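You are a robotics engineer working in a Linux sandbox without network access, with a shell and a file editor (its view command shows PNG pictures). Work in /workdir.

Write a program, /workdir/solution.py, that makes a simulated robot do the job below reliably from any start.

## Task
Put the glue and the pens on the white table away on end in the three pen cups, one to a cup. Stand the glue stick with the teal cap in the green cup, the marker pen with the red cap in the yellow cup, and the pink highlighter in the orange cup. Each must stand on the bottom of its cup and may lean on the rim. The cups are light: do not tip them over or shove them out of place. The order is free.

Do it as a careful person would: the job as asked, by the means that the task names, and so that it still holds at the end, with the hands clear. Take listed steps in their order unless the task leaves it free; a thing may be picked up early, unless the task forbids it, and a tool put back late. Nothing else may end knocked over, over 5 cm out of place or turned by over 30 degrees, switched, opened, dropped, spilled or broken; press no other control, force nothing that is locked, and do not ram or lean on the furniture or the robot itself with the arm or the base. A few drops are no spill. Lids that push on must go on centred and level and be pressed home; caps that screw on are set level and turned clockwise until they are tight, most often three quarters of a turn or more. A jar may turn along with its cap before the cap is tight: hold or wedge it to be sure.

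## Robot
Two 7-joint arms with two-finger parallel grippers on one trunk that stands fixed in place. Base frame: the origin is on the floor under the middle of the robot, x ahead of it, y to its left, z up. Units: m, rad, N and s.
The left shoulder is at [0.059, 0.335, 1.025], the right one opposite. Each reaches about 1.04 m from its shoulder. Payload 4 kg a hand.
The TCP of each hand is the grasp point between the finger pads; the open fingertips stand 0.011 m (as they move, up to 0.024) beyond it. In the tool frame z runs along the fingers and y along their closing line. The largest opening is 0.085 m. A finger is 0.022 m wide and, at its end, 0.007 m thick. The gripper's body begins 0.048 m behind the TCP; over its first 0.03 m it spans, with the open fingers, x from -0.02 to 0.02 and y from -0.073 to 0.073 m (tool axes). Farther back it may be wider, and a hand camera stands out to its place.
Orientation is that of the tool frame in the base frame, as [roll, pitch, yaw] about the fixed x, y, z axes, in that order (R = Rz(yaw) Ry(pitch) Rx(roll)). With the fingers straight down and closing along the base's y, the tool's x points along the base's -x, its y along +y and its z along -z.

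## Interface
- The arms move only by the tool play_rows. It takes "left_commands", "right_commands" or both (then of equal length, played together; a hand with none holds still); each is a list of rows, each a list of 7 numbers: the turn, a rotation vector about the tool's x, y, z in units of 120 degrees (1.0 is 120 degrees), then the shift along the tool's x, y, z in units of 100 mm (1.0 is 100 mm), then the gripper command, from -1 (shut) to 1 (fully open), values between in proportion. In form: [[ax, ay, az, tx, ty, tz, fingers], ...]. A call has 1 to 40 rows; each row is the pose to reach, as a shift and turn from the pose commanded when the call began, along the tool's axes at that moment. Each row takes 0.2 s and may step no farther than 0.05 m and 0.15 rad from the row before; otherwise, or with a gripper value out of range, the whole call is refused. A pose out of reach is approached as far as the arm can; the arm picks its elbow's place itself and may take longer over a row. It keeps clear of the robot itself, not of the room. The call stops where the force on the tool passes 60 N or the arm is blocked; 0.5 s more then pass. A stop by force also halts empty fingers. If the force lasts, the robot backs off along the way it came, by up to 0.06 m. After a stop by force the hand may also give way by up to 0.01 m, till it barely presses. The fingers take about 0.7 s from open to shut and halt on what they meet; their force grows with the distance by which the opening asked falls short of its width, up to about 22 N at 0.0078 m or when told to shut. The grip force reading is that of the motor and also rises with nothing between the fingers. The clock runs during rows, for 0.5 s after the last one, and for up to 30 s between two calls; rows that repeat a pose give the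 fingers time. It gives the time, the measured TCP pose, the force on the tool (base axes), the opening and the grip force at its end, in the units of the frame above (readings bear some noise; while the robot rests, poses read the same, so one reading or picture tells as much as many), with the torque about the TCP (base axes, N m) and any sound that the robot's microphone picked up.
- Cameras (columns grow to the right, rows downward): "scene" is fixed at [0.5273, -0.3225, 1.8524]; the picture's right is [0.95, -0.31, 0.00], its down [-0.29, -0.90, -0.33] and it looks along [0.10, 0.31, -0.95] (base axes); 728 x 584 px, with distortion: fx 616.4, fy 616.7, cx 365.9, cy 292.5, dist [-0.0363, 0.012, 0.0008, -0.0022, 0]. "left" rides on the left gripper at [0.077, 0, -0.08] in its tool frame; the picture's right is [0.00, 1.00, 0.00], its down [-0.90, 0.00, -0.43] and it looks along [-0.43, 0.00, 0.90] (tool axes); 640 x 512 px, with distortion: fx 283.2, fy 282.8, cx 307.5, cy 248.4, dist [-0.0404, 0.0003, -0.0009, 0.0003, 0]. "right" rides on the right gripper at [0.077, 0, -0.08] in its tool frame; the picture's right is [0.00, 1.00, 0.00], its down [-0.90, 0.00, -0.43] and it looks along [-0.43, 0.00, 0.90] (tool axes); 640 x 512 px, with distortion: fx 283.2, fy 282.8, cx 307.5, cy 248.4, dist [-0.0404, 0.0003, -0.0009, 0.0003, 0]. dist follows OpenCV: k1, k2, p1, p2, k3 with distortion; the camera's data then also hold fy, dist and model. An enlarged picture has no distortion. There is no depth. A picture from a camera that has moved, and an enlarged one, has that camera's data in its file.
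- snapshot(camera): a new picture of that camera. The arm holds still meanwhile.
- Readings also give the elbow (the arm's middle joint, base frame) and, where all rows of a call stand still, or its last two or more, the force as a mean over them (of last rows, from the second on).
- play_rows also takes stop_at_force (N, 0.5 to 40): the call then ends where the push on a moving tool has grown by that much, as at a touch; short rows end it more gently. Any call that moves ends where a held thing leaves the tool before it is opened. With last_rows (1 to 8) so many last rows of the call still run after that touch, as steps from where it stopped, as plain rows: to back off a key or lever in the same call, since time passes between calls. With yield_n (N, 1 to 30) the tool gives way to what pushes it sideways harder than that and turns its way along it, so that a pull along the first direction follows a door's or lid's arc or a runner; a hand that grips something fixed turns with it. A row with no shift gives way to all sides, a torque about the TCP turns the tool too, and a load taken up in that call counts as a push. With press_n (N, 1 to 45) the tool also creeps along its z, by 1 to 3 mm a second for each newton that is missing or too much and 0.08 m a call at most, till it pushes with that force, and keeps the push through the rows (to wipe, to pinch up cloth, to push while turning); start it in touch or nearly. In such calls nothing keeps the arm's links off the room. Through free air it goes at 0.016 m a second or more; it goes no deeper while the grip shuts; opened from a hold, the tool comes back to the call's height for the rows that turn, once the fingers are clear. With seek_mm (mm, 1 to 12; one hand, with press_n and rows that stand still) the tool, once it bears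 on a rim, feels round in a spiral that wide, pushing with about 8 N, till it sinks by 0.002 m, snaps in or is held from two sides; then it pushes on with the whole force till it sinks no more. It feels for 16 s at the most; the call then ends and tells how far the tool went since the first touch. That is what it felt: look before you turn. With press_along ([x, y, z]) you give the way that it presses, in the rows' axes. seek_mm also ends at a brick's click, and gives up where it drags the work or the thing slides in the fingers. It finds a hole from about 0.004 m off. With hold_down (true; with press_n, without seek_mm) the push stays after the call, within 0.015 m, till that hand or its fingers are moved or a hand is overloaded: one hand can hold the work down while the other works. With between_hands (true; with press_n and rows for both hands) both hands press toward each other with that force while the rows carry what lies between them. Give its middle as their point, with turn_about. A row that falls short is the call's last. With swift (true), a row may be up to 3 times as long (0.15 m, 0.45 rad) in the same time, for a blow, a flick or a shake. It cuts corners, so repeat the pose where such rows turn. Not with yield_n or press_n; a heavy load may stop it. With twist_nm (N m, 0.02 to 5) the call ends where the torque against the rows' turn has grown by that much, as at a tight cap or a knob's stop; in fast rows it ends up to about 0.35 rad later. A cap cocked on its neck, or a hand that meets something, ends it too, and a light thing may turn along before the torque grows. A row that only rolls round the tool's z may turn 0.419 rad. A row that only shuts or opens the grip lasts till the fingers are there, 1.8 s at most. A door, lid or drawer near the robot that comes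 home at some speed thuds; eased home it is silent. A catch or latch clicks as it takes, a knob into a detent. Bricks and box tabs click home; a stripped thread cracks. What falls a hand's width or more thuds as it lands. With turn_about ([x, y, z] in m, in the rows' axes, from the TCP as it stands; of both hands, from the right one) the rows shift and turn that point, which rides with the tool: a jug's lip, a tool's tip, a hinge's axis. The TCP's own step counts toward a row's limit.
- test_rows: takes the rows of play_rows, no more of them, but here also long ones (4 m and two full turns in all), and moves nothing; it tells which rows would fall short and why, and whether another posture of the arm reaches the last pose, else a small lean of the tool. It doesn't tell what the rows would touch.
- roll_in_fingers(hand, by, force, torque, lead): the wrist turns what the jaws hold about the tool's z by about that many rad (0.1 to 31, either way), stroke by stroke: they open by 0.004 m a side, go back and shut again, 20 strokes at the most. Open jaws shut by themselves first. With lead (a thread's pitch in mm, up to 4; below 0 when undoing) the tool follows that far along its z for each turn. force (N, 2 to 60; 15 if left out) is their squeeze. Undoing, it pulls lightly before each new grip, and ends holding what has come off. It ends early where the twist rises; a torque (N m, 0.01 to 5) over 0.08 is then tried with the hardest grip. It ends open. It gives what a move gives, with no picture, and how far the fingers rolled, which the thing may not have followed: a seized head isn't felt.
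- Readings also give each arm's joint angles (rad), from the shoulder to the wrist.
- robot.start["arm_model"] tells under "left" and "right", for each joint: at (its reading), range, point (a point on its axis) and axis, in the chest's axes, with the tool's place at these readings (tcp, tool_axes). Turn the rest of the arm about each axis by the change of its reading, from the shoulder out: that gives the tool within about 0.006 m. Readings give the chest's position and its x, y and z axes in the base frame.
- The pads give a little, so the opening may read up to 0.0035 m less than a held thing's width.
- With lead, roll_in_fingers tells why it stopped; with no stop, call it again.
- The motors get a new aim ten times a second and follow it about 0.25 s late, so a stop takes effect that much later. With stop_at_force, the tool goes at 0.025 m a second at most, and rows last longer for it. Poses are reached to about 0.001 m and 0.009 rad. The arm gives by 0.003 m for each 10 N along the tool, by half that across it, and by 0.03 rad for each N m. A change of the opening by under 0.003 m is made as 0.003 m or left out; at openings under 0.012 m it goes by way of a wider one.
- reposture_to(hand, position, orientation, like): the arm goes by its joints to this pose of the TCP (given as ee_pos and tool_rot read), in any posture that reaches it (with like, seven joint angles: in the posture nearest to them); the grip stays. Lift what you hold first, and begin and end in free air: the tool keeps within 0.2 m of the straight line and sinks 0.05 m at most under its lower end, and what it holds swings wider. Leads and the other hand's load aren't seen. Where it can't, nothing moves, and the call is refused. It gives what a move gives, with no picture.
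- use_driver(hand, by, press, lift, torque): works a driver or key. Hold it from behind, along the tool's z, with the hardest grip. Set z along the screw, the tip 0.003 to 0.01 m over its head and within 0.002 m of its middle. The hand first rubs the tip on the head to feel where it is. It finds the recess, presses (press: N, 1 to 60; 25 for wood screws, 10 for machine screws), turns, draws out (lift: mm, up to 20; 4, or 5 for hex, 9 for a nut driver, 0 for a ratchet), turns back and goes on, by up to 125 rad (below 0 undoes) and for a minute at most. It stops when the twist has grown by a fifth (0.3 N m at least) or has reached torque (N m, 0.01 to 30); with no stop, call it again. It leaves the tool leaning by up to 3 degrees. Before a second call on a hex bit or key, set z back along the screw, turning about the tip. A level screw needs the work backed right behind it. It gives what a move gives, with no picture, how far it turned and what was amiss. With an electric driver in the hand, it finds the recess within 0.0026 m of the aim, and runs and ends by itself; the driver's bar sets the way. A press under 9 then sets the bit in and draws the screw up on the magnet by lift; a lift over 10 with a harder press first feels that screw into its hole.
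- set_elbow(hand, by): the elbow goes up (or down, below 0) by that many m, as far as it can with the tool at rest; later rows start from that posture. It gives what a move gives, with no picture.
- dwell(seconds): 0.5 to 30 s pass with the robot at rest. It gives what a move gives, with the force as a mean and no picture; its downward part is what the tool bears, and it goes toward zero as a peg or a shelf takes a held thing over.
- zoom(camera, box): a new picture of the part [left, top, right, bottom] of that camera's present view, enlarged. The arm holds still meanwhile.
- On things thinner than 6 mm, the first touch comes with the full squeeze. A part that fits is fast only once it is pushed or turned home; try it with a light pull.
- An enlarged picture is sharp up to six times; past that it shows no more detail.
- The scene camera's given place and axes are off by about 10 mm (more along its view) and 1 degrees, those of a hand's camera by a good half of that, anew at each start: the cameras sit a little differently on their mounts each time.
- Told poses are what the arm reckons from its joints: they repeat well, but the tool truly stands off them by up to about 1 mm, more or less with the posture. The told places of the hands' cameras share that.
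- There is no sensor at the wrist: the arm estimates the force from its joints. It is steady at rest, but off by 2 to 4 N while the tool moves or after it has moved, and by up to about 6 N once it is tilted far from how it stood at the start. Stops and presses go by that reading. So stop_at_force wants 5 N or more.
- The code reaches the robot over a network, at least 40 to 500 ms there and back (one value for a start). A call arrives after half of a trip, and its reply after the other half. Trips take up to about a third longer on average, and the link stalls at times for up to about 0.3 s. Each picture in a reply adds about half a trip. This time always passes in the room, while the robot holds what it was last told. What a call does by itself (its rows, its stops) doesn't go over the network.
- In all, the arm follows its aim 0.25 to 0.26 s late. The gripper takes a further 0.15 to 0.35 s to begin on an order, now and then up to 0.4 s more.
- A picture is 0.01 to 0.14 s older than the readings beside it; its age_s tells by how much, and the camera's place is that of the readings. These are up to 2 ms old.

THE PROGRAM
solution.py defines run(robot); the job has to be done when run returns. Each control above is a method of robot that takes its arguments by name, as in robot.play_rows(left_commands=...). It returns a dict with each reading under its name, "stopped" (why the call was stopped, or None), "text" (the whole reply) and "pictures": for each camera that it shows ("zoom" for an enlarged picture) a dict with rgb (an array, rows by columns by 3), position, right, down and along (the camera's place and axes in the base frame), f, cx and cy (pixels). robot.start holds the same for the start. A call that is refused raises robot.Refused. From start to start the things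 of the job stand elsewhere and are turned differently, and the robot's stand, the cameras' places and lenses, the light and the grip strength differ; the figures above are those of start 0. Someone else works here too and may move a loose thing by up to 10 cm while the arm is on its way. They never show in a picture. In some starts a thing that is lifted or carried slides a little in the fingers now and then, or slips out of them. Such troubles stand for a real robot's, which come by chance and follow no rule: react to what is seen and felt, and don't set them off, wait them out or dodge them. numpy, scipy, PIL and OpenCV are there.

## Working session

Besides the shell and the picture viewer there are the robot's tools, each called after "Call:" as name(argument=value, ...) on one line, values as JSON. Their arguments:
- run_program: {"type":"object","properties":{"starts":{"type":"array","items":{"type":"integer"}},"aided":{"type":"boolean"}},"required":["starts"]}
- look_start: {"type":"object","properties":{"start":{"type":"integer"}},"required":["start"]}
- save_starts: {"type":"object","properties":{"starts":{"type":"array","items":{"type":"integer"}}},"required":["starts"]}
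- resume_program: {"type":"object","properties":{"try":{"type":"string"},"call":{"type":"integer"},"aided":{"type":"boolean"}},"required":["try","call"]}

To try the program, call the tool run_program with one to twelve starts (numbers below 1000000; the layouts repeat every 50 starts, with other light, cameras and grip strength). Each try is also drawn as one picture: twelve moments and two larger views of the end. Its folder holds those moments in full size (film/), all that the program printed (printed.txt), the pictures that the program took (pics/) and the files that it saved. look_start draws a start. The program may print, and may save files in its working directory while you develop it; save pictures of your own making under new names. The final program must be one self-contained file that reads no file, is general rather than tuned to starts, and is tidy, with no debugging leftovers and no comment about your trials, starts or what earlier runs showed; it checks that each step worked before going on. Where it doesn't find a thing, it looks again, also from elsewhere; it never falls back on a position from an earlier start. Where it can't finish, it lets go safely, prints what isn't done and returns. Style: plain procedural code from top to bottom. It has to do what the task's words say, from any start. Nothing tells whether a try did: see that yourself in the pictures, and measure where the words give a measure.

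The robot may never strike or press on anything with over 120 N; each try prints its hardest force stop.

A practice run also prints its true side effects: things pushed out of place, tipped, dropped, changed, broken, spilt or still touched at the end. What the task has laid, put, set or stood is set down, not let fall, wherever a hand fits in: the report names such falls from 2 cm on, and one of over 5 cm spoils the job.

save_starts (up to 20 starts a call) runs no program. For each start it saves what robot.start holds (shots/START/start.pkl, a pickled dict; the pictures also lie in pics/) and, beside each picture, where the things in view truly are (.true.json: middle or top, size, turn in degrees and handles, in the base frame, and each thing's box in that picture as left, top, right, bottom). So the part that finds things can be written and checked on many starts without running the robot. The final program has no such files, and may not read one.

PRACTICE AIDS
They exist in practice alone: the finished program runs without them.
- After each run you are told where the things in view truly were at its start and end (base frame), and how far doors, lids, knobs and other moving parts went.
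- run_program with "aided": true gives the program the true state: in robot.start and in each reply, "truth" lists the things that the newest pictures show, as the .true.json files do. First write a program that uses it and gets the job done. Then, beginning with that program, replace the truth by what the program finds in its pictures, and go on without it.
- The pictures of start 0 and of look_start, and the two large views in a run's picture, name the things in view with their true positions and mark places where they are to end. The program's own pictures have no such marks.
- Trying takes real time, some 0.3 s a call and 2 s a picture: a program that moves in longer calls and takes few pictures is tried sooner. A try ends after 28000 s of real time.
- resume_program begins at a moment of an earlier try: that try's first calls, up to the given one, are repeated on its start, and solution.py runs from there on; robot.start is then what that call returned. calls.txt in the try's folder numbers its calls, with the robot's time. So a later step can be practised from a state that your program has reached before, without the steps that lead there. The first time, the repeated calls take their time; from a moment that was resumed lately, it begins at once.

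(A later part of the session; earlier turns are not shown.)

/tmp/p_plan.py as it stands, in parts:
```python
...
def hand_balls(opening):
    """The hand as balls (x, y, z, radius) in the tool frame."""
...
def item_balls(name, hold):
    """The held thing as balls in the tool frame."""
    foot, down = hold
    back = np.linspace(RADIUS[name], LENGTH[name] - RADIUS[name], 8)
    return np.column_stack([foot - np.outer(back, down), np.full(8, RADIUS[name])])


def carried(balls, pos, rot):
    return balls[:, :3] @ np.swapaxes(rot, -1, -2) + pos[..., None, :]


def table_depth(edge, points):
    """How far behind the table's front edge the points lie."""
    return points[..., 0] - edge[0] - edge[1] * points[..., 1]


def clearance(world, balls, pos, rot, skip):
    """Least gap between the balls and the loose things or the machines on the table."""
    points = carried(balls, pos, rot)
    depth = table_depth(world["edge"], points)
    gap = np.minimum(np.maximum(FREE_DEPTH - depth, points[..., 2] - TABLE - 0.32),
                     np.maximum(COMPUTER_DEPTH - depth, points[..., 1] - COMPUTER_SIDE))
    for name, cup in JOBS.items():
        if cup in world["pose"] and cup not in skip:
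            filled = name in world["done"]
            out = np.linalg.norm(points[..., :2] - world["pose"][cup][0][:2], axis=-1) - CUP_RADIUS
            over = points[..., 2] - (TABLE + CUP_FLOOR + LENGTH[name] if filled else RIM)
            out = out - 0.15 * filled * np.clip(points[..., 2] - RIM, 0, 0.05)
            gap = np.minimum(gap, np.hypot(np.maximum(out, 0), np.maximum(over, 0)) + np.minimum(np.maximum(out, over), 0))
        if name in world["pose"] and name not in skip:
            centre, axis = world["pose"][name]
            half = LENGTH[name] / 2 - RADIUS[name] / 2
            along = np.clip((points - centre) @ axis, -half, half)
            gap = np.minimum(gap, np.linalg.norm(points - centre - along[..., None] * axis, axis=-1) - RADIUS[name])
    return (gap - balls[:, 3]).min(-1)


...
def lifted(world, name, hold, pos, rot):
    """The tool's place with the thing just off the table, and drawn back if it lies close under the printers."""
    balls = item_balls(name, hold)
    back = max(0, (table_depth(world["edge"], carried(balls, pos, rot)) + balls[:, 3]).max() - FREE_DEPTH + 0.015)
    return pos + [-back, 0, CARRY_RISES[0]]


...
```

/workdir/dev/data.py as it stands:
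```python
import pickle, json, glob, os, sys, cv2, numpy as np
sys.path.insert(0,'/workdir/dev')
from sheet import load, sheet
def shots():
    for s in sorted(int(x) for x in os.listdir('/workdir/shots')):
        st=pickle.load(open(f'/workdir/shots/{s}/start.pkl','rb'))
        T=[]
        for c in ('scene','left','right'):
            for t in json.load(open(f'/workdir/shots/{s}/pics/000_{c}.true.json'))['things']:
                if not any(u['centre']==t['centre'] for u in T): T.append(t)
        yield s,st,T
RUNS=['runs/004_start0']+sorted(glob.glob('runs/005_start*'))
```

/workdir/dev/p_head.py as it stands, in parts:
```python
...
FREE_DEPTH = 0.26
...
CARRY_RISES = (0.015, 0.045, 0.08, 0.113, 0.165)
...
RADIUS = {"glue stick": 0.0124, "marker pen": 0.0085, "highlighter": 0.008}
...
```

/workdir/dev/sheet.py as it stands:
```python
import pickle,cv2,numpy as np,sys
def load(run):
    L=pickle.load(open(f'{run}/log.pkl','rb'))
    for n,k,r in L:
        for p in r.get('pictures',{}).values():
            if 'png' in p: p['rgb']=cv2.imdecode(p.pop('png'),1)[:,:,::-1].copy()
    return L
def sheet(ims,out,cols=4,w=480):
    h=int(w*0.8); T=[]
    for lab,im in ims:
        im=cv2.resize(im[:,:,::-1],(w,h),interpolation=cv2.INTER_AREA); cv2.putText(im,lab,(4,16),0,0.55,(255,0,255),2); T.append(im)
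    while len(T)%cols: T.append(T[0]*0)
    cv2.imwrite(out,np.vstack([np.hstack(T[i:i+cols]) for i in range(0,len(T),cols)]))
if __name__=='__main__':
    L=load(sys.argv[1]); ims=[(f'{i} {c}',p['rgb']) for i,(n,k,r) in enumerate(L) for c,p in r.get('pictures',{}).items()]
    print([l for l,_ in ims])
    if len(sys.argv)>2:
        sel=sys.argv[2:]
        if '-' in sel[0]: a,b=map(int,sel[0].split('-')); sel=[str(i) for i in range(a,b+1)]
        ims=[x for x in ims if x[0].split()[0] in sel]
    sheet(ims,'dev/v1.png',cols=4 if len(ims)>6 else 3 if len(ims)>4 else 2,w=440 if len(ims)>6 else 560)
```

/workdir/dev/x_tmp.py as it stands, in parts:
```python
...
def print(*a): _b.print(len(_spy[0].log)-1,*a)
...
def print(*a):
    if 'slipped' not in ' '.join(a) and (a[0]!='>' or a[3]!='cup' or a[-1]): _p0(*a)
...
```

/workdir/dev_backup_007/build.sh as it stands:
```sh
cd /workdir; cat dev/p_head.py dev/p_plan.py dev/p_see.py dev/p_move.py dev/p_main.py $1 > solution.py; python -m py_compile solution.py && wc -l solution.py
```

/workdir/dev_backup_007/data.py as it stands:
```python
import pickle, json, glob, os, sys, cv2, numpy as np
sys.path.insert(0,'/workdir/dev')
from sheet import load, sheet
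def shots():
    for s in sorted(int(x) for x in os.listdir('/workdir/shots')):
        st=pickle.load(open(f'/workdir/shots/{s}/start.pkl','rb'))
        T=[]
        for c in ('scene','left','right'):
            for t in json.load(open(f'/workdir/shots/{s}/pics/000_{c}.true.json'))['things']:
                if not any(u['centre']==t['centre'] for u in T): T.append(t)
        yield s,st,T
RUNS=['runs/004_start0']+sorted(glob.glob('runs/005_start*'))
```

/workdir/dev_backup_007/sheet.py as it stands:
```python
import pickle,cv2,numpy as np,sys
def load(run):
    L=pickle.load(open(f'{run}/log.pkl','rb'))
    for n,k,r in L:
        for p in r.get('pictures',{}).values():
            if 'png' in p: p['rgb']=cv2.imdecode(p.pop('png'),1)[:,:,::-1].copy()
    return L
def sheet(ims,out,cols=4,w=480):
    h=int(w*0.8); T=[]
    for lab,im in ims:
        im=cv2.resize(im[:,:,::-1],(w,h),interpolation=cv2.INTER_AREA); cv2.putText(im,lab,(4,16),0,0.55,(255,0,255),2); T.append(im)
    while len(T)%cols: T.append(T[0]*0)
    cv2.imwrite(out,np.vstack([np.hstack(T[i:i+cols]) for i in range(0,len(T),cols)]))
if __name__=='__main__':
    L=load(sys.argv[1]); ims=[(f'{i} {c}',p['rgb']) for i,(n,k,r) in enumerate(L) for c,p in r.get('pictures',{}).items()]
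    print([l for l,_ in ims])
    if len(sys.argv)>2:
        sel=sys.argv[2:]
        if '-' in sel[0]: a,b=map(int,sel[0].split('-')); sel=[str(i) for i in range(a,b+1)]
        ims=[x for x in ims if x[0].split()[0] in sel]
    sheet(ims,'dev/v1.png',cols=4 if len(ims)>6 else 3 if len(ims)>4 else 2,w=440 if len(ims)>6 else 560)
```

```bash
cd /workdir && python dev/trace.py runs/011_start57 18 112 | cut -c1-200; cat dev/drops.py; python dev/drops.py runs/011*
```

```text
18 test_r left
19 play_r left t83 [0.708 0.32  0.961] w0.0603 g0 F[-2. -1.  2.] 
20 snapsh left glue[0.709, 0.32, 0.818]/52.0/0 mark[0.659, -0.025, 0.779]/110.0/0 high[0.788, -0.436, 0.778]/-99.0/0
      obs {'glue': (array([0.707, 0.32 ]), 'up')} ['g', 'y'] 
21 play_r left t87 [0.704 0.318 0.9  ] w0.0603 g0 F[-2. -1.  1.] 
22 snapsh left glue[0.709, 0.32, 0.818]/52.0/0 mark[0.659, -0.025, 0.779]/110.0/0 high[0.788, -0.436, 0.778]/-99.0/0
      obs {'glue': (array([0.707, 0.32 ]), 'up')} ['g'] 
23 play_r left t89 [0.705 0.319 0.875] w0.0603 g0 F[-2.  1.  1.] 
24 play_r left t91 [0.706 0.319 0.876] w0.0247 g36 F[-1.  1.  1.] 
25 play_r left t92 [0.705 0.318 0.891] w0.0247 g37 F[-3.  1.  0.] 
26 snapsh left glue[0.708, 0.32, 0.834]/52.0/0 mark[0.659, -0.025, 0.779]/110.0/0 high[0.788, -0.436, 0.778]/-99.0/0
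      obs {} ['g'] 
27 snapsh scene glue[0.708, 0.32, 0.834]/52.0/0 mark[0.659, -0.025, 0.779]/110.0/0 high[0.788, -0.436, 0.778]/-99.0/0
      obs {'mark': (array([ 0.658, -0.025]), 110), 'high': (array([ 0.787, -0.445]), 82)} ['o', 'g', 'y'] 
      hold [-0.015 -0.     0.104] seen (array([-0.017, -0.   ,  0.101]), array([-0.215, -0.   ,  0.977]))
28 test_r left
29 play_r left t97 [0.718 0.412 0.988] w0.0385 g0 F[ 1. -0.  1.] 
30 play_r left t99 [0.718 0.411 1.097] w0.0385 g0 F[-1.  1.  0.] 
31 play_r left t100 [0.645 0.406 1.12 ] w0.0853 g0 F[-2. -1.  1.] 
32 repost left t106 [0.5   0.36  1.121] w0.0853 g0 F[0. 2. 5.] 
33 snapsh scene glue[0.788, 0.478, 0.783]/-14.0/90 mark[0.659, -0.025, 0.779]/110.0/0 high[0.788, -0.436, 0.778]/-99.0/0
34 zoom scene
      obs {'mark': (array([ 0.658, -0.025]), 110), 'high': (array([ 0.787, -0.445]), 82), 'glue': (array([0.788, 0.478]), 77)} ['o', 'g', 'y'] 
35 repost right t113 [ 0.587 -0.08   1.12 ] w0.0853 g0 F[-1. -3. -2.] 
36 test_r right
37 play_r right t115 [ 0.675 -0.074  0.96 ] w0.0411 g0 F[-2. -2. -1.] 
38 snapsh right glue[0.788, 0.478, 0.783]/-14.0/90 mark[0.659, -0.025, 0.779]/110.0/0 high[0.788, -0.436, 0.778]/-99.0/0
      obs {'mark': (array([ 0.658, -0.026]), 110)} ['y', 'g'] 
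39 play_r right t122 [ 0.675 -0.075  0.822] w0.0411 g0 F[-2. -2. -1.] 
40 snapsh right glue[0.788, 0.478, 0.783]/-14.0/90 mark[0.659, -0.025, 0.779]/110.0/0 high[0.788, -0.436, 0.778]/-99.0/0
      obs {'mark': (array([ 0.658, -0.026]), 110)} ['y'] 
41 play_r right t125 [ 0.676 -0.075  0.796] w0.0411 g0 F[-2. -2. -1.] 
42 play_r right t127 [ 0.676 -0.075  0.797] w0.0169 g36 F[-2. -3. -1.] 
43 play_r right t128 [ 0.676 -0.075  0.812] w0.0169 g36 F[-1. -3. -2.] 
44 snapsh right glue[0.788, 0.478, 0.783]/-14.0/90 mark[0.659, -0.025, 0.794]/110.0/0 high[0.788, -0.436, 0.778]/-99.0/0
      obs {} ['y'] 
45 snapsh scene glue[0.788, 0.478, 0.783]/-14.0/90 mark[0.659, -0.025, 0.794]/110.0/0 high[0.788, -0.436, 0.778]/-99.0/0
      obs {'high': (array([ 0.787, -0.445]), 82), 'glue': (array([0.788, 0.478]), 77)} ['g', 'y'] 
46 snapsh left glue[0.788, 0.478, 0.783]/-14.0/90 mark[0.659, -0.025, 0.794]/110.0/0 high[0.788, -0.436, 0.778]/-99.0/0
      obs {'glue': (array([0.786, 0.478]), 76)} ['g', 'y'] 
      hold [ 0.072 -0.     0.097] seen (array([ 0.074, -0.   ,  0.096]), array([0.724, 0.   , 0.69 ]))
47 test_r right
48 play_r right t133 [ 0.776 -0.002  1.004] w0.0169 g36 F[ 1. -1. -1.] 
49 snapsh right glue[0.788, 0.478, 0.783]/-14.0/90 mark[0.794, -0.007, 0.951]/-83.0/90 high[0.788, -0.436, 0.778]/-99.0/0
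      obs {} ['y', 'o'] 
      hold [ 0.072 -0.     0.097] seen (array([ 0.072, -0.   ,  0.098]), array([0.71 , 0.   , 0.704]))
50 play_r right t138 [ 0.774 -0.003  0.908] w0.0169 g36 F[ 1. -0.  1.] 
51 play_r right t142 [ 0.776 -0.002  0.895] w0.0169 g36 F[ 1. -0.  2.] stopped in row 15 (right hand): the force on the tool changed by as much as was asked; the commanded pose now lies on the row's l
      lower [0.    0.001 0.001] True
52 snapsh right glue[0.788, 0.478, 0.783]/-14.0/90 mark[0.792, -0.007, 0.842]/-144.0/90 high[0.788, -0.436, 0.778]/-99.0/0
      obs {} ['y'] 
53 play_r right t144 [ 0.776 -0.002  0.895] w0.0255 g0 F[ 1. -0.  1.] 
54 play_r right t145 [ 0.775 -0.003  1.005] w0.0255 g0 F[ 1.  0. -1.] 
55 play_r right t147 [ 0.728 -0.016  1.12 ] w0.0853 g0 F[ 2. -1. -0.] 
56 repost right t152 [ 0.499 -0.36   1.12 ] w0.0853 g0 F[ 0. -1. -1.] 
57 snapsh scene glue[0.788, 0.478, 0.783]/-14.0/90 mark[0.791, -0.007, 0.842]/-46.0/90 high[0.788, -0.436, 0.778]/-99.0/0
      obs {'high': (array([ 0.787, -0.445]), 82), 'glue': (array([0.786, 0.478]), 76)} ['o', 'g', 'y'] {'marker pen'}
58 repost right t164 [ 0.712 -0.474  1.12 ] w0.0853 g0 F[-0. -2. -0.] 
59 test_r right
60 play_r right t166 [ 0.775 -0.493  0.96 ] w0.0564 g0 F[-1. -3. -1.] 
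61 snapsh right glue[0.788, 0.478, 0.783]/-14.0/90 mark[0.791, -0.007, 0.842]/-46.0/90 high[0.788, -0.436, 0.778]/-99.0/0
62 zoom right
      obs {'high': (array([ 0.788, -0.437]), -99)} ['y', 'o'] 
63 play_r right t173 [ 0.776 -0.485  0.822] w0.0564 g0 F[-0. -2. -1.] 
64 snapsh right glue[0.788, 0.478, 0.783]/-14.0/90 mark[0.791, -0.007, 0.842]/-46.0/90 high[0.788, -0.436, 0.778]/-99.0/0
      obs {'high': (array([ 0.788, -0.436]), -99)} ['o'] 
65 play_r right t176 [ 0.776 -0.484  0.796] w0.0564 g0 F[-1. -2. -1.] 
66 play_r right t178 [ 0.776 -0.484  0.796] w0.0169 g36 F[-1. -2. -1.] 
67 play_r right t178 [ 0.775 -0.484  0.812] w0.0169 g36 F[-1. -2. -2.] 
68 snapsh right glue[0.788, 0.478, 0.783]/-14.0/90 mark[0.791, -0.007, 0.842]/-46.0/90 high[0.809, -0.443, 0.794]/-130.0/24
      obs {} ['o'] 
69 snapsh scene glue[0.788, 0.478, 0.783]/-14.0/90 mark[0.791, -0.007, 0.842]/-46.0/90 high[0.809, -0.443, 0.794]/-130.0/24
      obs {'glue': (array([0.786, 0.478]), 76)} ['o', 'g', 'y'] {'marker pen'}
      hold [ 0.066 -0.     0.092] seen (array([ 0.068, -0.   ,  0.093]), array([ 0.706, -0.   ,  0.708]))
70 test_r right
71 play_r right t184 [ 0.741 -0.36   0.931] w0.0385 g0 F[-1. -3. -2.] 
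72 play_r right t186 [ 0.741 -0.361  1.041] w0.0385 g0 F[-1. -3. -2.] 
73 play_r right t187 [ 0.734 -0.357  1.12 ] w0.0848 g0 F[-1. -2. -1.] 
74 repost right t193 [ 0.499 -0.36   1.12 ] w0.0848 g0 F[ 1. -2. -0.] 
75 snapsh scene glue[0.788, 0.478, 0.783]/-14.0/90 mark[0.791, -0.007, 0.842]/-46.0/90 high[0.776, -0.325, 0.778]/-178.0/179
76 zoom scene
      obs {'glue': (array([0.786, 0.478]), 76), 'high': (array([ 0.776, -0.325]), -178)} ['o', 'g', 'y'] {'highlighter', 'marker pen'}
77 repost left t207 [0.661 0.481 1.12 ] w0.0853 g0 F[0. 0. 3.] 
78 test_r left
79 play_r left t209 [0.789 0.507 0.961] w0.0372 g0 F[-0.  2.  2.] 
80 snapsh left glue[0.788, 0.478, 0.783]/-14.0/90 mark[0.791, -0.007, 0.842]/-46.0/90 high[0.776, -0.325, 0.778]/-178.0/179
      obs {'glue': (array([0.787, 0.478]), 76)} ['g', 'y'] 
81 play_r left t216 [0.789 0.507 0.825] w0.0372 g0 F[-2.  1.  3.] 
82 snapsh left glue[0.788, 0.478, 0.783]/-14.0/90 mark[0.791, -0.007, 0.842]/-46.0/90 high[0.776, -0.325, 0.778]/-178.0/179
      obs {'glue': (array([0.786, 0.476]), 76)} [] 
83 play_r left t218 [0.789 0.506 0.799] w0.0372 g0 F[-2.  2.  1.] 
84 play_r left t220 [0.789 0.506 0.8  ] w0.0247 g36 F[-2.  2.  1.] 
85 play_r left t221 [0.789 0.506 0.815] w0.0247 g36 F[-0.  1.  0.] 
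86 snapsh left glue[0.788, 0.478, 0.798]/-13.0/90 mark[0.791, -0.007, 0.842]/-46.0/90 high[0.776, -0.325, 0.778]/-178.0/179
      obs {} [] 
87 snapsh scene glue[0.788, 0.478, 0.797]/-13.0/90 mark[0.791, -0.007, 0.842]/-46.0/90 high[0.776, -0.325, 0.778]/-178.0/179
      obs {} ['g', 'o', 'y'] {'highlighter', 'marker pen'}
88 snapsh right glue[0.788, 0.478, 0.797]/-13.0/90 mark[0.791, -0.007, 0.842]/-46.0/90 high[0.776, -0.325, 0.778]/-178.0/179
      obs {'high': (array([ 0.776, -0.325]), -178)} ['g', 'o', 'y'] {'marker pen'}
      hold [ 0.02  -0.     0.019] seen (array([ 0.019, -0.   ,  0.018]), array([ 1.   , -0.   , -0.004]))
89 test_r left
90 play_r left t228 [0.698 0.264 0.816] w0.0247 g36 F[-1. -1.  2.] 
91 snapsh left glue[0.722, 0.25, 0.798]/58.0/90 mark[0.791, -0.007, 0.842]/-46.0/90 high[0.776, -0.325, 0.778]/-178.0/179
      obs {} [] 
92 snapsh scene glue[0.722, 0.25, 0.798]/59.0/90 mark[0.791, -0.007, 0.842]/-46.0/90 high[0.776, -0.325, 0.778]/-178.0/179
      obs {} ['y', 'o'] {'highlighter', 'marker pen'}
93 snapsh right glue[0.722, 0.25, 0.798]/59.0/90 mark[0.791, -0.007, 0.842]/-46.0/90 high[0.776, -0.325, 0.778]/-178.0/179
      obs {'high': (array([ 0.776, -0.325]), -178)} ['y', 'o'] {'marker pen'}
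      hold [ 0.02  -0.     0.019] seen (array([ 0.019, -0.   ,  0.017]), array([ 1.   , -0.   , -0.005]))
94 play_r left t230 [0.7   0.264 0.816] w0.0247 g36 F[-1. -2.  2.] 
95 play_r left t234 [0.699 0.265 0.8  ] w0.0247 g36 F[-2. -0.  2.] stopped in row 15 (left hand): the force on the tool changed by as much as was asked; the commanded pose now lies on the row's line, 
      lower [ 0.  0. -0.] True
96 play_r left t235 [0.699 0.265 0.8  ] w0.0333 g0 F[-2. -0.  2.] 
97 play_r left t237 [0.699 0.264 0.96 ] w0.0333 g0 F[-2. -0.  2.] 
98 play_r left t239 [0.6   0.275 1.119] w0.0848 g0 F[-1. -1.  0.] 
99 repost left t251 [0.5  0.36 1.12] w0.0848 g0 F[1. 1. 3.] 
100 snapsh scene glue[0.723, 0.25, 0.782]/60.0/90 mark[0.791, -0.007, 0.842]/-46.0/90 high[0.776, -0.325, 0.778]/-178.0/179
101 zoom scene
      obs {'glue': (array([0.722, 0.25 ]), 150)} ['o', 'g', 'y'] {'highlighter', 'marker pen'}
102 snapsh left glue[0.723, 0.25, 0.782]/60.0/90 mark[0.791, -0.007, 0.842]/-46.0/90 high[0.776, -0.325, 0.778]/-178.0/179
      obs {'glue': (array([0.723, 0.25 ]), 150)} ['o', 'g', 'y'] {'marker pen'}
103 snapsh right glue[0.723, 0.25, 0.782]/60.0/90 mark[0.791, -0.007, 0.842]/-46.0/90 high[0.776, -0.325, 0.778]/-178.0/179
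      obs {'high': (array([ 0.776, -0.325]), -178), 'glue': (array([0.723, 0.25 ]), 150)} ['o', 'g', 'y'] {'marker pen'}
104 repost left t257 [0.673 0.278 1.121] w0.0848 g0 F[1. 0. 3.] 
105 test_r left
106 play_r left t260 [0.675 0.276 0.96 ] w0.0489 g0 F[2. 0. 5.] 
107 snapsh left glue[0.723, 0.25, 0.782]/60.0/90 mark[0.791, -0.007, 0.842]/-46.0/90 high[0.776, -0.325, 0.778]/-178.0/179
      obs {'glue': (array([0.722, 0.251]), 150)} ['o', 'g', 'y'] {'marker pen'}
108 play_r left t266 [0.673 0.279 0.821] w0.0489 g0 F[0. 1. 4.] 
109 snapsh left glue[0.723, 0.25, 0.782]/60.0/90 mark[0.791, -0.007, 0.842]/-46.0/90 high[0.776, -0.325, 0.778]/-178.0/179
      obs {'glue': (array([0.722, 0.251]), 150)} ['y'] 
110 play_r left t270 [0.673 0.28  0.796] w0.0489 g0 F[1. 1. 4.] 
111 play_r left t271 [0.673 0.28  0.797] w0.0247 g36 F[2. 1. 4.] 
112 play_r left t272 [0.674 0.28  0.812] w0.0247 g36 F[0. 1. 1.] 
from data import *
np.set_printoptions(precision=3,suppress=True,linewidth=190)
LEN={"glue stick": 0.097, "marker pen": 0.135, "highlighter": 0.122}
D=[]
for run in sys.argv[1:]:
    L=load(run); N=pickle.load(open(run+'/notes.pkl','rb')); print(run)
    edge=[d for j,w,d in N if w=='survey'][0]['edge']; hold=None
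    for j,w,d in N:
        if w=='seen_hold': hold=d['hold']
        if w=='drop':
            p,r=d['pose']; c=p+r@(hold[0]-hold[1]*LEN[d['name']]/2); dn=r@hold[1]; low=c[2]-abs(dn[2])*LEN[d['name']]/2-.78
            T=next(x[2]['truth'] for x in L[j:] if x[0]=='snapshot'); t=[t for t in T if t['name']==d['name']]
            s='  %3d %s f%.1f h%4.1f tilt%3.0f dep%4.1f ->'%(j,d['name'][:4],d['frac'],low*100,np.degrees(np.arcsin(min(1,abs(dn[2])))),(c[0]-edge[0])*100)
            if not t: print(s,'UNSEEN'); continue
            e=np.array(t[0]['centre']); cups=[np.linalg.norm(e[:2]-u['centre'][:2]) for u in T if u['name']=='pen cup']
            print(s,'moved %4.1f dep%4.1f z%.3f cup%4.1f'%(np.linalg.norm(e[:2]-c[:2])*100,(e[0]-edge[0])*100,e[2],min(cups)*100), 'CUP TILT' if any(u['tilt']>3 for u in T if u['name']=='pen cup') else '')
runs/011_start54
   55 high f0.4 h 3.2 tilt 22 dep12.6 -> moved  0.9 dep11.9 z0.779 cup11.0 
   74 mark f0.6 h10.5 tilt 54 dep14.4 -> moved  5.3 dep13.5 z0.842 cup 1.5 
runs/011_start55
   29 glue f0.3 h 0.5 tilt 90 dep16.6 -> moved 10.0 dep 6.8 z0.783 cup16.0 
   67 glue f0.6 h 8.9 tilt 56 dep13.5 -> moved  3.7 dep10.0 z0.782 cup 7.2 
  119 mark f0.3 h 3.3 tilt 32 dep11.8 -> moved  1.7 dep12.6 z0.779 cup 7.5 
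  150 mark f0.2 h11.3 tilt  0 dep13.6 -> moved  1.2 dep12.5 z0.779 cup 7.3 
  184 mark f0.8 h10.4 tilt 68 dep17.4 -> moved  2.6 dep18.7 z0.842 cup 1.6 
runs/011_start57
   29 glue f0.7 h10.3 tilt 90 dep12.2 -> moved  9.4 dep16.4 z0.783 cup 9.4 
   71 high f0.5 h 0.9 tilt 34 dep15.4 -> moved  3.1 dep15.2 z0.778 cup 5.1 
  117 glue f0.0 h 1.7 tilt  0 dep10.3 -> moved  0.8 dep10.2 z0.783 cup16.1 
  139 glue f0.4 h 4.3 tilt 21 dep13.6 -> moved 20.9 dep21.0 z0.783 cup14.5 
  160 glue f0.1 h 1.6 tilt  8 dep16.8 -> moved  1.5 dep17.7 z0.783 cup17.4 
  181 glue f0.7 h 8.8 tilt 59 dep13.5 -> moved  1.3 dep14.6 z0.818 cup 7.8 
  202 glue f0.1 h 0.5 tilt 90 dep15.4 -> moved  0.4 dep15.7 z0.818 cup 7.7 
  223 glue f0.8 h10.3 tilt 90 dep10.6 -> moved 34.2 dep-23.3 z0.013 cup34.0 
runs/011_start62
   29 glue f0.5 h 3.0 tilt 90 dep12.9 -> moved  2.7 dep14.8 z0.783 cup11.0 
   48 mark f0.4 h 5.8 tilt 31 dep12.7 -> moved  2.2 dep14.5 z0.779 cup 5.9 
   66 high f0.5 h 7.2 tilt 47 dep12.1 -> moved  6.5 dep 7.7 z0.778 cup 4.3 
   85 high f0.6 h10.4 tilt 58 dep 5.9 -> moved  2.3 dep 7.2 z0.835 cup 1.3 
  146 mark f0.4 h 7.4 tilt 30 dep14.3 -> moved  7.6 dep14.9 z0.779 cup 5.7 
  186 mark f0.1 h 1.2 tilt  8 dep11.4 -> moved  1.3 dep10.2 z0.778 cup 9.6 
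  205 mark f0.6 h10.5 tilt 54 dep16.3 -> moved  9.4 dep10.9 z0.779 cup12.5 
  223 mark f0.8 h10.3 tilt 75 dep18.2 -> moved  2.6 dep15.6 z0.779 cup 4.3 
```

```bash
cd /workdir && cat > dev/cups.py <<'E'
from data import *
np.set_printoptions(precision=3,suppress=True,linewidth=190)
for run in sys.argv[1:]:
    L=load(run); N=pickle.load(open(run+'/notes.pkl','rb')); print(run); last={}
    for i,(n,k,r) in enumerate(L):
        for t in r.get('truth') or []:
            if t['name']!='pen cup': continue
            c=np.array(t['centre']); key=min(last,key=lambda q:np.linalg.norm(last[q][0]-c)) if last else None
            if key is None or (len(last)<3 and np.linalg.norm(last[key][0]-c)>0.07): last[len(last)]=(c,i); continue
            d=np.linalg.norm(last[key][0]-c)
            if d>0.0025: print('  cup',key,'moved %.1f cm between %d and %d'%(d*100,last[key][1],i),[(j,w,dd['name'][:4] if 'name' in dd else '') for j,w,dd in N if last[key][1]<=j<=i and w in('drop','lower','go_above')])
            last[key]=(c,i)
E
python dev/cups.py runs/011* runs/009*; python - <<'E'
import sys; sys.path.insert(0,'dev')
from data import *
for run in sorted(glob.glob('runs/011*')):
    L=load(run); print(run,[(i,k['camera']) for i,(n,k,r) in enumerate(L) if n=='zoom'], sum(n=='snapshot' for n,k,r in L))
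E
```

```text
runs/011_start54
  cup 2 moved 2.9 cm between 54 and 55 [(55, 'drop', 'high')]
  cup 2 moved 5.6 cm between 55 and 56 [(55, 'drop', 'high')]
  cup 1 moved 1.1 cm between 73 and 74 [(74, 'drop', 'mark')]
runs/011_start55
  cup 0 moved 2.0 cm between 28 and 29 [(29, 'drop', 'glue')]
runs/011_start57
  cup 0 moved 0.5 cm between 222 and 223 [(223, 'drop', 'glue')]
runs/011_start62
  cup 2 moved 0.8 cm between 84 and 85 [(85, 'drop', 'high')]
  cup 1 moved 0.5 cm between 204 and 205 [(205, 'drop', 'mark')]
  cup 0 moved 0.8 cm between 277 and 278 []
runs/009_start52
  cup 2 moved 0.3 cm between 123 and 124 [(124, 'drop', 'high')]
runs/009_start54
runs/009_start61
  cup 2 moved 1.8 cm between 132 and 133 [(133, 'drop', 'high')]
  cup 0 moved 2.3 cm between 205 and 206 [(206, 'drop', 'glue')]
runs/009_start62
runs/011_start54 [(23, 'left'), (28, 'left'), (47, 'right'), (52, 'right'), (60, 'scene'), (72, 'scene'), (78, 'scene'), (80, 'left'), (82, 'right'), (91, 'left')] 37
runs/011_start55 [(34, 'scene'), (41, 'left'), (46, 'left'), (54, 'scene'), (72, 'scene'), (105, 'left'), (124, 'scene'), (129, 'left'), (136, 'left'), (155, 'scene'), (160, 'left'), (167, 'left'), (173, 'left'), (181, 'scene'), (188, 'scene'), (191, 'right'), (194, 'left'), (198, 'right'), (202, 'left'), (203, 'left'), (219, 'right'), (235, 'right')] 78
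runs/011_start57 [(34, 'scene'), (62, 'right'), (76, 'scene'), (101, 'scene'), (122, 'scene'), (144, 'scene'), (165, 'scene'), (186, 'scene'), (207, 'scene'), (235, 'right'), (242, 'right'), (252, 'left'), (256, 'right')] 93
runs/011_start62 [(34, 'scene'), (53, 'scene'), (71, 'scene'), (76, 'right'), (89, 'scene'), (92, 'right'), (98, 'right'), (104, 'left'), (133, 'scene'), (151, 'scene'), (173, 'scene'), (191, 'scene'), (196, 'left'), (209, 'scene'), (216, 'left'), (228, 'scene'), (235, 'right'), (247, 'scene'), (292, 'scene')] 95
```

```bash
cd /workdir && python dev/trace.py runs/011_start62 87 135 | cut -c1-200 | grep -v "repost\|test_r"; python dev/trace.py runs/011_start62 270 314 | cut -c1-200 | grep -v "repost\|test_r"
```

```text
88 snapsh scene glue[0.776, 0.288, 0.783]/-158.0/90 mark[0.773, -0.012, 0.779]/-72.0/0 high[0.7, -0.315, 0.835]/-27.0/92
89 zoom scene
      obs {'glue': (array([0.777, 0.287]), 112), 'mark': (array([ 0.774, -0.011]), -72)} ['o', 'g', 'y'] {'highlighter'}
90 snapsh left glue[0.776, 0.288, 0.783]/-158.0/90 mark[0.773, -0.012, 0.779]/-72.0/0 high[0.7, -0.315, 0.835]/-27.0/92
      obs {'glue': (array([0.777, 0.287]), 112), 'mark': (array([ 0.774, -0.011]), -72)} ['o', 'g', 'y'] {'highlighter'}
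91 snapsh right glue[0.776, 0.288, 0.783]/-158.0/90 mark[0.773, -0.012, 0.779]/-72.0/0 high[0.7, -0.315, 0.835]/-27.0/92
92 zoom right
      obs {'glue': (array([0.777, 0.287]), 112), 'mark': (array([ 0.774, -0.011]), -72)} ['o', 'g', 'y'] {'highlighter'}
94 snapsh left glue[0.776, 0.288, 0.783]/-158.0/90 mark[0.773, -0.012, 0.779]/-72.0/0 high[0.7, -0.315, 0.835]/-27.0/92
      obs {'glue': (array([0.776, 0.287]), 111), 'mark': (array([ 0.774, -0.011]), -72)} ['y', 'g'] 
97 snapsh right glue[0.776, 0.288, 0.783]/-158.0/90 mark[0.773, -0.012, 0.779]/-72.0/0 high[0.7, -0.315, 0.835]/-27.0/92
98 zoom right
      obs {'mark': (array([ 0.774, -0.011]), -72)} ['y', 'o'] {'highlighter'}
102 play_r left t252 [0.784 0.265 0.96 ] w0.0493 g0 F[-0.  1. -0.] 
103 snapsh left glue[0.776, 0.288, 0.783]/-158.0/90 mark[0.773, -0.012, 0.779]/-72.0/0 high[0.7, -0.315, 0.835]/-27.0/92
104 zoom left
      obs {'glue': (array([0.777, 0.288]), 112)} ['y', 'g'] 
105 play_r left t260 [0.786 0.268 0.822] w0.0493 g0 F[0. 1. 1.] 
106 snapsh left glue[0.878, 0.291, 0.783]/-148.0/90 mark[0.773, -0.012, 0.779]/-72.0/0 high[0.7, -0.315, 0.835]/-27.0/92
      obs {'glue': (array([0.879, 0.292]), 122)} [] 
107 play_r left t262 [0.785 0.267 0.96 ] w0.0493 g0 F[-1.  0.  0.] 
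108 play_r left t264 [0.66  0.263 1.121] w0.0853 g0 F[-1.  1. -0.] 
110 snapsh scene glue[0.878, 0.291, 0.783]/-148.0/90 mark[0.773, -0.012, 0.779]/-72.0/0 high[0.7, -0.315, 0.835]/-27.0/92
      obs {'glue': (array([0.879, 0.292]), 122), 'mark': (array([ 0.774, -0.011]), -72)} ['o', 'g', 'y'] {'highlighter'}
113 play_r left t280 [0.752 0.057 0.96 ] w0.0288 g0 F[-1.  0.  1.] 
114 snapsh left glue[0.878, 0.291, 0.783]/-148.0/90 mark[0.773, -0.012, 0.779]/-72.0/0 high[0.7, -0.315, 0.835]/-27.0/92
      obs {'mark': (array([ 0.774, -0.012]), -73)} ['y', 'o'] {'highlighter'}
115 play_r left t287 [0.752 0.056 0.821] w0.0288 g0 F[-1.  1.  0.] 
116 snapsh left glue[0.878, 0.291, 0.783]/-148.0/90 mark[0.773, -0.012, 0.779]/-72.0/0 high[0.7, -0.315, 0.835]/-27.0/92
      obs {'mark': (array([ 0.775, -0.012]), -73)} ['y'] 
117 play_r left t289 [0.753 0.057 0.796] w0.0288 g0 F[-0.  0.  1.] 
118 play_r left t291 [0.753 0.057 0.796] w0.0168 g40 F[-0.  0.  2.] 
119 play_r left t292 [0.753 0.057 0.811] w0.0168 g40 F[-0.  0. -0.] 
120 snapsh left glue[0.878, 0.291, 0.783]/-148.0/90 mark[0.773, -0.011, 0.794]/-72.0/0 high[0.7, -0.315, 0.835]/-27.0/92
      obs {} ['y'] 
121 snapsh scene glue[0.878, 0.291, 0.783]/-148.0/90 mark[0.773, -0.011, 0.794]/-72.0/0 high[0.7, -0.315, 0.835]/-27.0/92
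      obs {'glue': (array([0.879, 0.292]), 122)} ['y', 'o'] {'highlighter'}
122 snapsh right glue[0.878, 0.291, 0.783]/-148.0/90 mark[0.773, -0.011, 0.794]/-72.0/0 high[0.7, -0.315, 0.835]/-27.0/92
      obs {} ['y', 'g', 'o'] {'highlighter'}
      hold [ 0.076 -0.     0.118] seen (array([ 0.076, -0.   ,  0.119]), array([0.642, 0.   , 0.767]))
124 play_r left t297 [0.692 0.012 0.81 ] w0.0168 g39 F[-1.  0.  0.] 
125 snapsh left glue[0.878, 0.291, 0.783]/-148.0/90 mark[0.726, -0.05, 0.789]/-60.0/5 high[0.7, -0.315, 0.835]/-27.0/92
      obs {} ['y', 'o'] 
      hold [ 0.076 -0.     0.118] seen (array([ 0.068, -0.   ,  0.125]), array([0.577, 0.   , 0.817]))
126 play_r left t299 [0.692 0.013 0.81 ] w0.0168 g41 F[-2.  0.  1.] 
127 play_r left t302 [0.692 0.013 0.794] w0.0168 g40 F[-0. -0.  2.] stopped in row 15 (left hand): the force on the tool changed by as much as was asked; the commanded pose now lies on the row's line,
      lower [ 0.    -0.001 -0.001] True
128 play_r left t304 [0.692 0.013 0.794] w0.0255 g0 F[-2.  0.  1.] 
129 play_r left t306 [0.691 0.013 0.96 ] w0.0255 g0 F[-2. -0.  1.] 
130 play_r left t308 [0.692 0.014 1.12 ] w0.0848 g0 F[-2.  0.  0.] 
132 snapsh scene glue[0.878, 0.291, 0.783]/-148.0/90 mark[0.727, -0.05, 0.779]/-60.0/0 high[0.7, -0.315, 0.835]/-27.0/92
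133 zoom scene
      obs {'glue': (array([0.879, 0.292]), 122), 'mark': (array([ 0.729, -0.05 ]), -60)} ['o', 'g', 'y'] {'highlighter'}
272 play_r left t587 [0.847 0.334 0.96 ] w0.0365 g0 F[-0.  0.  0.] 
273 snapsh left glue[0.878, 0.291, 0.783]/-148.0/90 mark[0.82, 0.021, 0.842]/5.0/90 high[0.7, -0.315, 0.835]/-27.0/92
      obs {'glue': (array([0.879, 0.292]), 122)} ['y'] {'marker pen'}
274 play_r left t594 [0.846 0.333 0.825] w0.0365 g0 F[-2.  0.  0.] 
275 snapsh left glue[0.878, 0.291, 0.783]/-148.0/90 mark[0.82, 0.021, 0.842]/5.0/90 high[0.7, -0.315, 0.835]/-27.0/92
      obs {'glue': (array([0.88 , 0.291]), 121)} [] 
276 play_r left t596 [0.848 0.333 0.8  ] w0.0365 g0 F[-1.  0.  2.] 
277 play_r left t598 [0.848 0.333 0.8  ] w0.0248 g40 F[-1.  0.  3.] 
278 play_r left t599 [0.81  0.333 0.815] w0.0248 g40 F[-0.  1.  0.] 
279 snapsh left glue[0.841, 0.292, 0.797]/-149.0/90 mark[0.82, 0.021, 0.842]/5.0/90 high[0.7, -0.315, 0.835]/-27.0/92
      obs {} [] 
280 snapsh scene glue[0.841, 0.291, 0.797]/-149.0/90 mark[0.82, 0.021, 0.842]/5.0/90 high[0.7, -0.315, 0.835]/-27.0/92
      obs {} ['y', 'g', 'o'] {'highlighter', 'marker pen'}
      hold [ 0.051 -0.     0.089] seen (array([ 0.049, -0.   ,  0.091]), array([0.632, 0.   , 0.775]))
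282 play_r left t605 [0.7   0.196 0.816] w0.0248 g40 F[-1. -0. -0.] 
283 snapsh left glue[0.726, 0.15, 0.797]/-151.0/90 mark[0.82, 0.021, 0.842]/5.0/90 high[0.7, -0.315, 0.835]/-27.0/92
      obs {} ['y'] 
284 snapsh scene glue[0.726, 0.151, 0.797]/-151.0/90 mark[0.82, 0.021, 0.842]/5.0/90 high[0.7, -0.315, 0.835]/-27.0/92
      obs {} ['y', 'g', 'o'] {'highlighter', 'marker pen'}
      hold [ 0.051 -0.     0.089] seen (array([ 0.049, -0.   ,  0.092]), array([0.632, 0.   , 0.775]))
285 play_r left t606 [0.702 0.196 0.816] w0.0248 g40 F[-2.  0.  1.] 
286 play_r left t610 [0.703 0.195 0.801] w0.0248 g40 F[-2. -1. -0.] stopped in row 16 (left hand): the force on the tool changed by as much as was asked; the commanded pose now lies on the row's line,
      lower [ 0.001 -0.001  0.   ] True
287 play_r left t612 [0.703 0.195 0.801] w0.0333 g0 F[-1. -2.  1.] 
288 play_r left t614 [0.703 0.196 0.96 ] w0.0333 g0 F[-1.  0.  0.] 
289 play_r left t616 [0.702 0.195 1.12 ] w0.0848 g0 F[-1. -0.  1.] 
291 snapsh scene glue[0.719, 0.145, 0.783]/-151.0/90 mark[0.82, 0.021, 0.842]/5.0/90 high[0.7, -0.315, 0.835]/-27.0/92
292 zoom scene
      obs {'glue': (array([0.721, 0.145]), 119)} ['y', 'g', 'o'] {'highlighter', 'marker pen'}
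295 play_r left t625 [0.694 0.194 0.96 ] w0.0488 g0 F[-2. -1.  1.] 
296 snapsh left glue[0.719, 0.145, 0.783]/-151.0/90 mark[0.82, 0.021, 0.842]/5.0/90 high[0.7, -0.315, 0.835]/-27.0/92
      obs {'glue': (array([0.72 , 0.145]), 119)} ['y', 'o'] {'marker pen'}
297 play_r left t632 [0.693 0.193 0.821] w0.0488 g0 F[-1. -0.  1.] 
298 snapsh left glue[0.719, 0.145, 0.783]/-151.0/90 mark[0.82, 0.021, 0.842]/5.0/90 high[0.7, -0.315, 0.835]/-27.0/92
      obs {'glue': (array([0.72 , 0.145]), 119)} ['y'] 
299 play_r left t634 [0.693 0.194 0.796] w0.0488 g0 F[0. 1. 1.] 
300 play_r left t636 [0.693 0.194 0.796] w0.0248 g40 F[0. 1. 1.] 
301 play_r left t637 [0.692 0.193 0.811] w0.0248 g40 F[-1.  1. -1.] 
302 snapsh left glue[0.719, 0.145, 0.797]/-152.0/90 mark[0.82, 0.021, 0.842]/5.0/90 high[0.7, -0.315, 0.835]/-27.0/92
      obs {} ['y'] 
303 snapsh scene glue[0.719, 0.145, 0.797]/-151.0/90 mark[0.82, 0.021, 0.842]/5.0/90 high[0.7, -0.315, 0.835]/-27.0/92
      obs {} ['y', 'g', 'o'] {'highlighter', 'marker pen'}
      hold [0.064 0.    0.084] seen (array([0.063, 0.   , 0.085]), array([ 0.698, -0.   ,  0.716]))
305 play_r left t642 [0.698 0.355 0.988] w0.0248 g40 F[-0.  2. -0.] 
306 snapsh left glue[0.698, 0.37, 0.931]/131.0/0 mark[0.82, 0.021, 0.842]/5.0/90 high[0.7, -0.315, 0.835]/-27.0/92
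      obs {} ['g'] 
      hold [0.064 0.    0.084] seen (array([0.062, 0.   , 0.086]), array([ 0.693, -0.   ,  0.721]))
307 play_r left t647 [0.693 0.357 0.892] w0.0248 g40 F[-1.  2. -1.] 
308 play_r left t650 [0.693 0.358 0.878] w0.0248 g40 F[1. 1. 0.] stopped in row 14 (left hand): the force on the tool changed by as much as was asked; the commanded pose now lies on the row's line, as
      lower [ 0.     0.001 -0.   ] True
309 snapsh left glue[0.692, 0.372, 0.823]/130.0/0 mark[0.82, 0.021, 0.842]/5.0/90 high[0.7, -0.315, 0.835]/-27.0/92
      obs {} ['g'] 
310 play_r left t652 [0.693 0.358 0.878] w0.0333 g0 F[0. 1. 0.] 
311 play_r left t654 [0.693 0.358 0.988] w0.0333 g0 F[1. 1. 0.] 
312 play_r left t656 [0.636 0.374 1.12 ] w0.0853 g0 F[-0.  2. -1.] 
314 snapsh scene glue[0.692, 0.372, 0.822]/130.0/0 mark[0.82, 0.021, 0.842]/5.0/90 high[0.7, -0.315, 0.835]/-27.0/92
      obs {} ['y', 'g', 'o'] {'highlighter', 'glue stick', 'marker pen'}
```

```bash
cd /workdir && python - <<'E'
s=open('dev/p_plan.py').read()
s=s.replace('''    """Least gap between the balls and the loose things or the machines on the table."""
    points = carried(balls, pos, rot)
    depth = table_depth(world["edge"], points)
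''','''    """Least gap between the balls and the loose things or the machines on the table, but for those to skip."""
    points = carried(balls, pos, rot)
    depth = np.where("machines" in skip, -1, table_depth(world["edge"], points))
''')
s=s.replace('''    """The tool's place with the thing just off the table, and drawn back if it lies close under the printers."""
    balls = item_balls(name, hold)
    back = max(0, (table_depth(world["edge"], carried(balls, pos, rot)) + balls[:, 3]).max() - FREE_DEPTH + 0.015)
    return pos + [-back, 0, CARRY_RISES[0]]
''','''    """The tool's place with the thing just off the table, and drawn back from the printers as far as there is need and room."""
    balls = item_balls(name, hold)
    back = max(0, (table_depth(world["edge"], carried(balls, pos, rot)) + balls[:, 3]).max() - FREE_DEPTH + 0.015)
    places = pos + np.linspace([0, 0, CARRY_RISES[0]], [-back, 0, CARRY_RISES[0]], 8)
    gaps = clearance(world, np.vstack([hand_balls(2 * RADIUS[name]), balls]), places, rot, (name, "machines"))
    return places[np.append(gaps[1:] < min(gaps[0], 0.008) - 1e-4, True).argmax()]
''')
open('dev/p_plan.py','w').write(s)
E
cat dev/tplan.py | head -40; sh dev/build.sh dev/x_log.py
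```

```text
from t6 import *
np.set_printoptions(precision=2,suppress=True,linewidth=170)
EDGE={0:.578,1:.628,2:.628,3:.628,4:.678,5:.578,6:.628,7:.628,8:.628,9:.628,10:.578,11:.678,12:.628,13:.578,14:.628,15:.678,16:.678,17:.628,18:.628,19:.628}
def desc(p): s=p['style']; return '%s cost %.1f end %d depth %.3f pitch %.0f side %d ang %.0f roll %.0f ways %d'%(p['hand'],p['cost'],s['end'],s['place'],np.degrees(s['pitch']),s['side'],np.degrees(s['angle']),np.degrees(s['roll']),len(p['paths']))
def after(world,p):
    name=p['name']; hold=grasp(name,world['pose'][name],p['style'])[2]; P,R=map(np.array,zip(*p['paths'][0]))
    d=R[-1]@hold[1]; c=P[-1]+R[-1]@hold[0]-d*LENGTH[name]/2
    return {**world,'pose':{**world['pose'],name:(c,UP if abs(d[2])>.5 else d*p['style']['end'])}}
def mkworld(s,st,T): return {'arm':{h:arm_chain(st,h) for h in HANDS},'pose':tpose(T),'edge':(EDGE[s],0),'done':set()}
if __name__=='__main__':
  for s,st,T in shots():
    if s not in EDGE: continue
    world=mkworld(s,st,T)
    for n in JOBS:
        t=time.time(); P=plans_for(world,n,True)
        print(s,n[:4],len(P),'%.1fs'%(time.time()-t),desc(P[0]) if P else 'NONE')
        if not P or P[0]['cost']>14:
            t=time.time(); P=plans_for(world,n,False); print('     relay',len(P),'%.1fs'%(time.time()-t),desc(P[0]) if P else 'NONE',world['pose'][n])
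            if P: w=after(world,P[0]); Q=plans_for(w,n,True); print('     then',w['pose'][n],desc(Q[0]) if Q else 'NONE')
1041 solution.py
```

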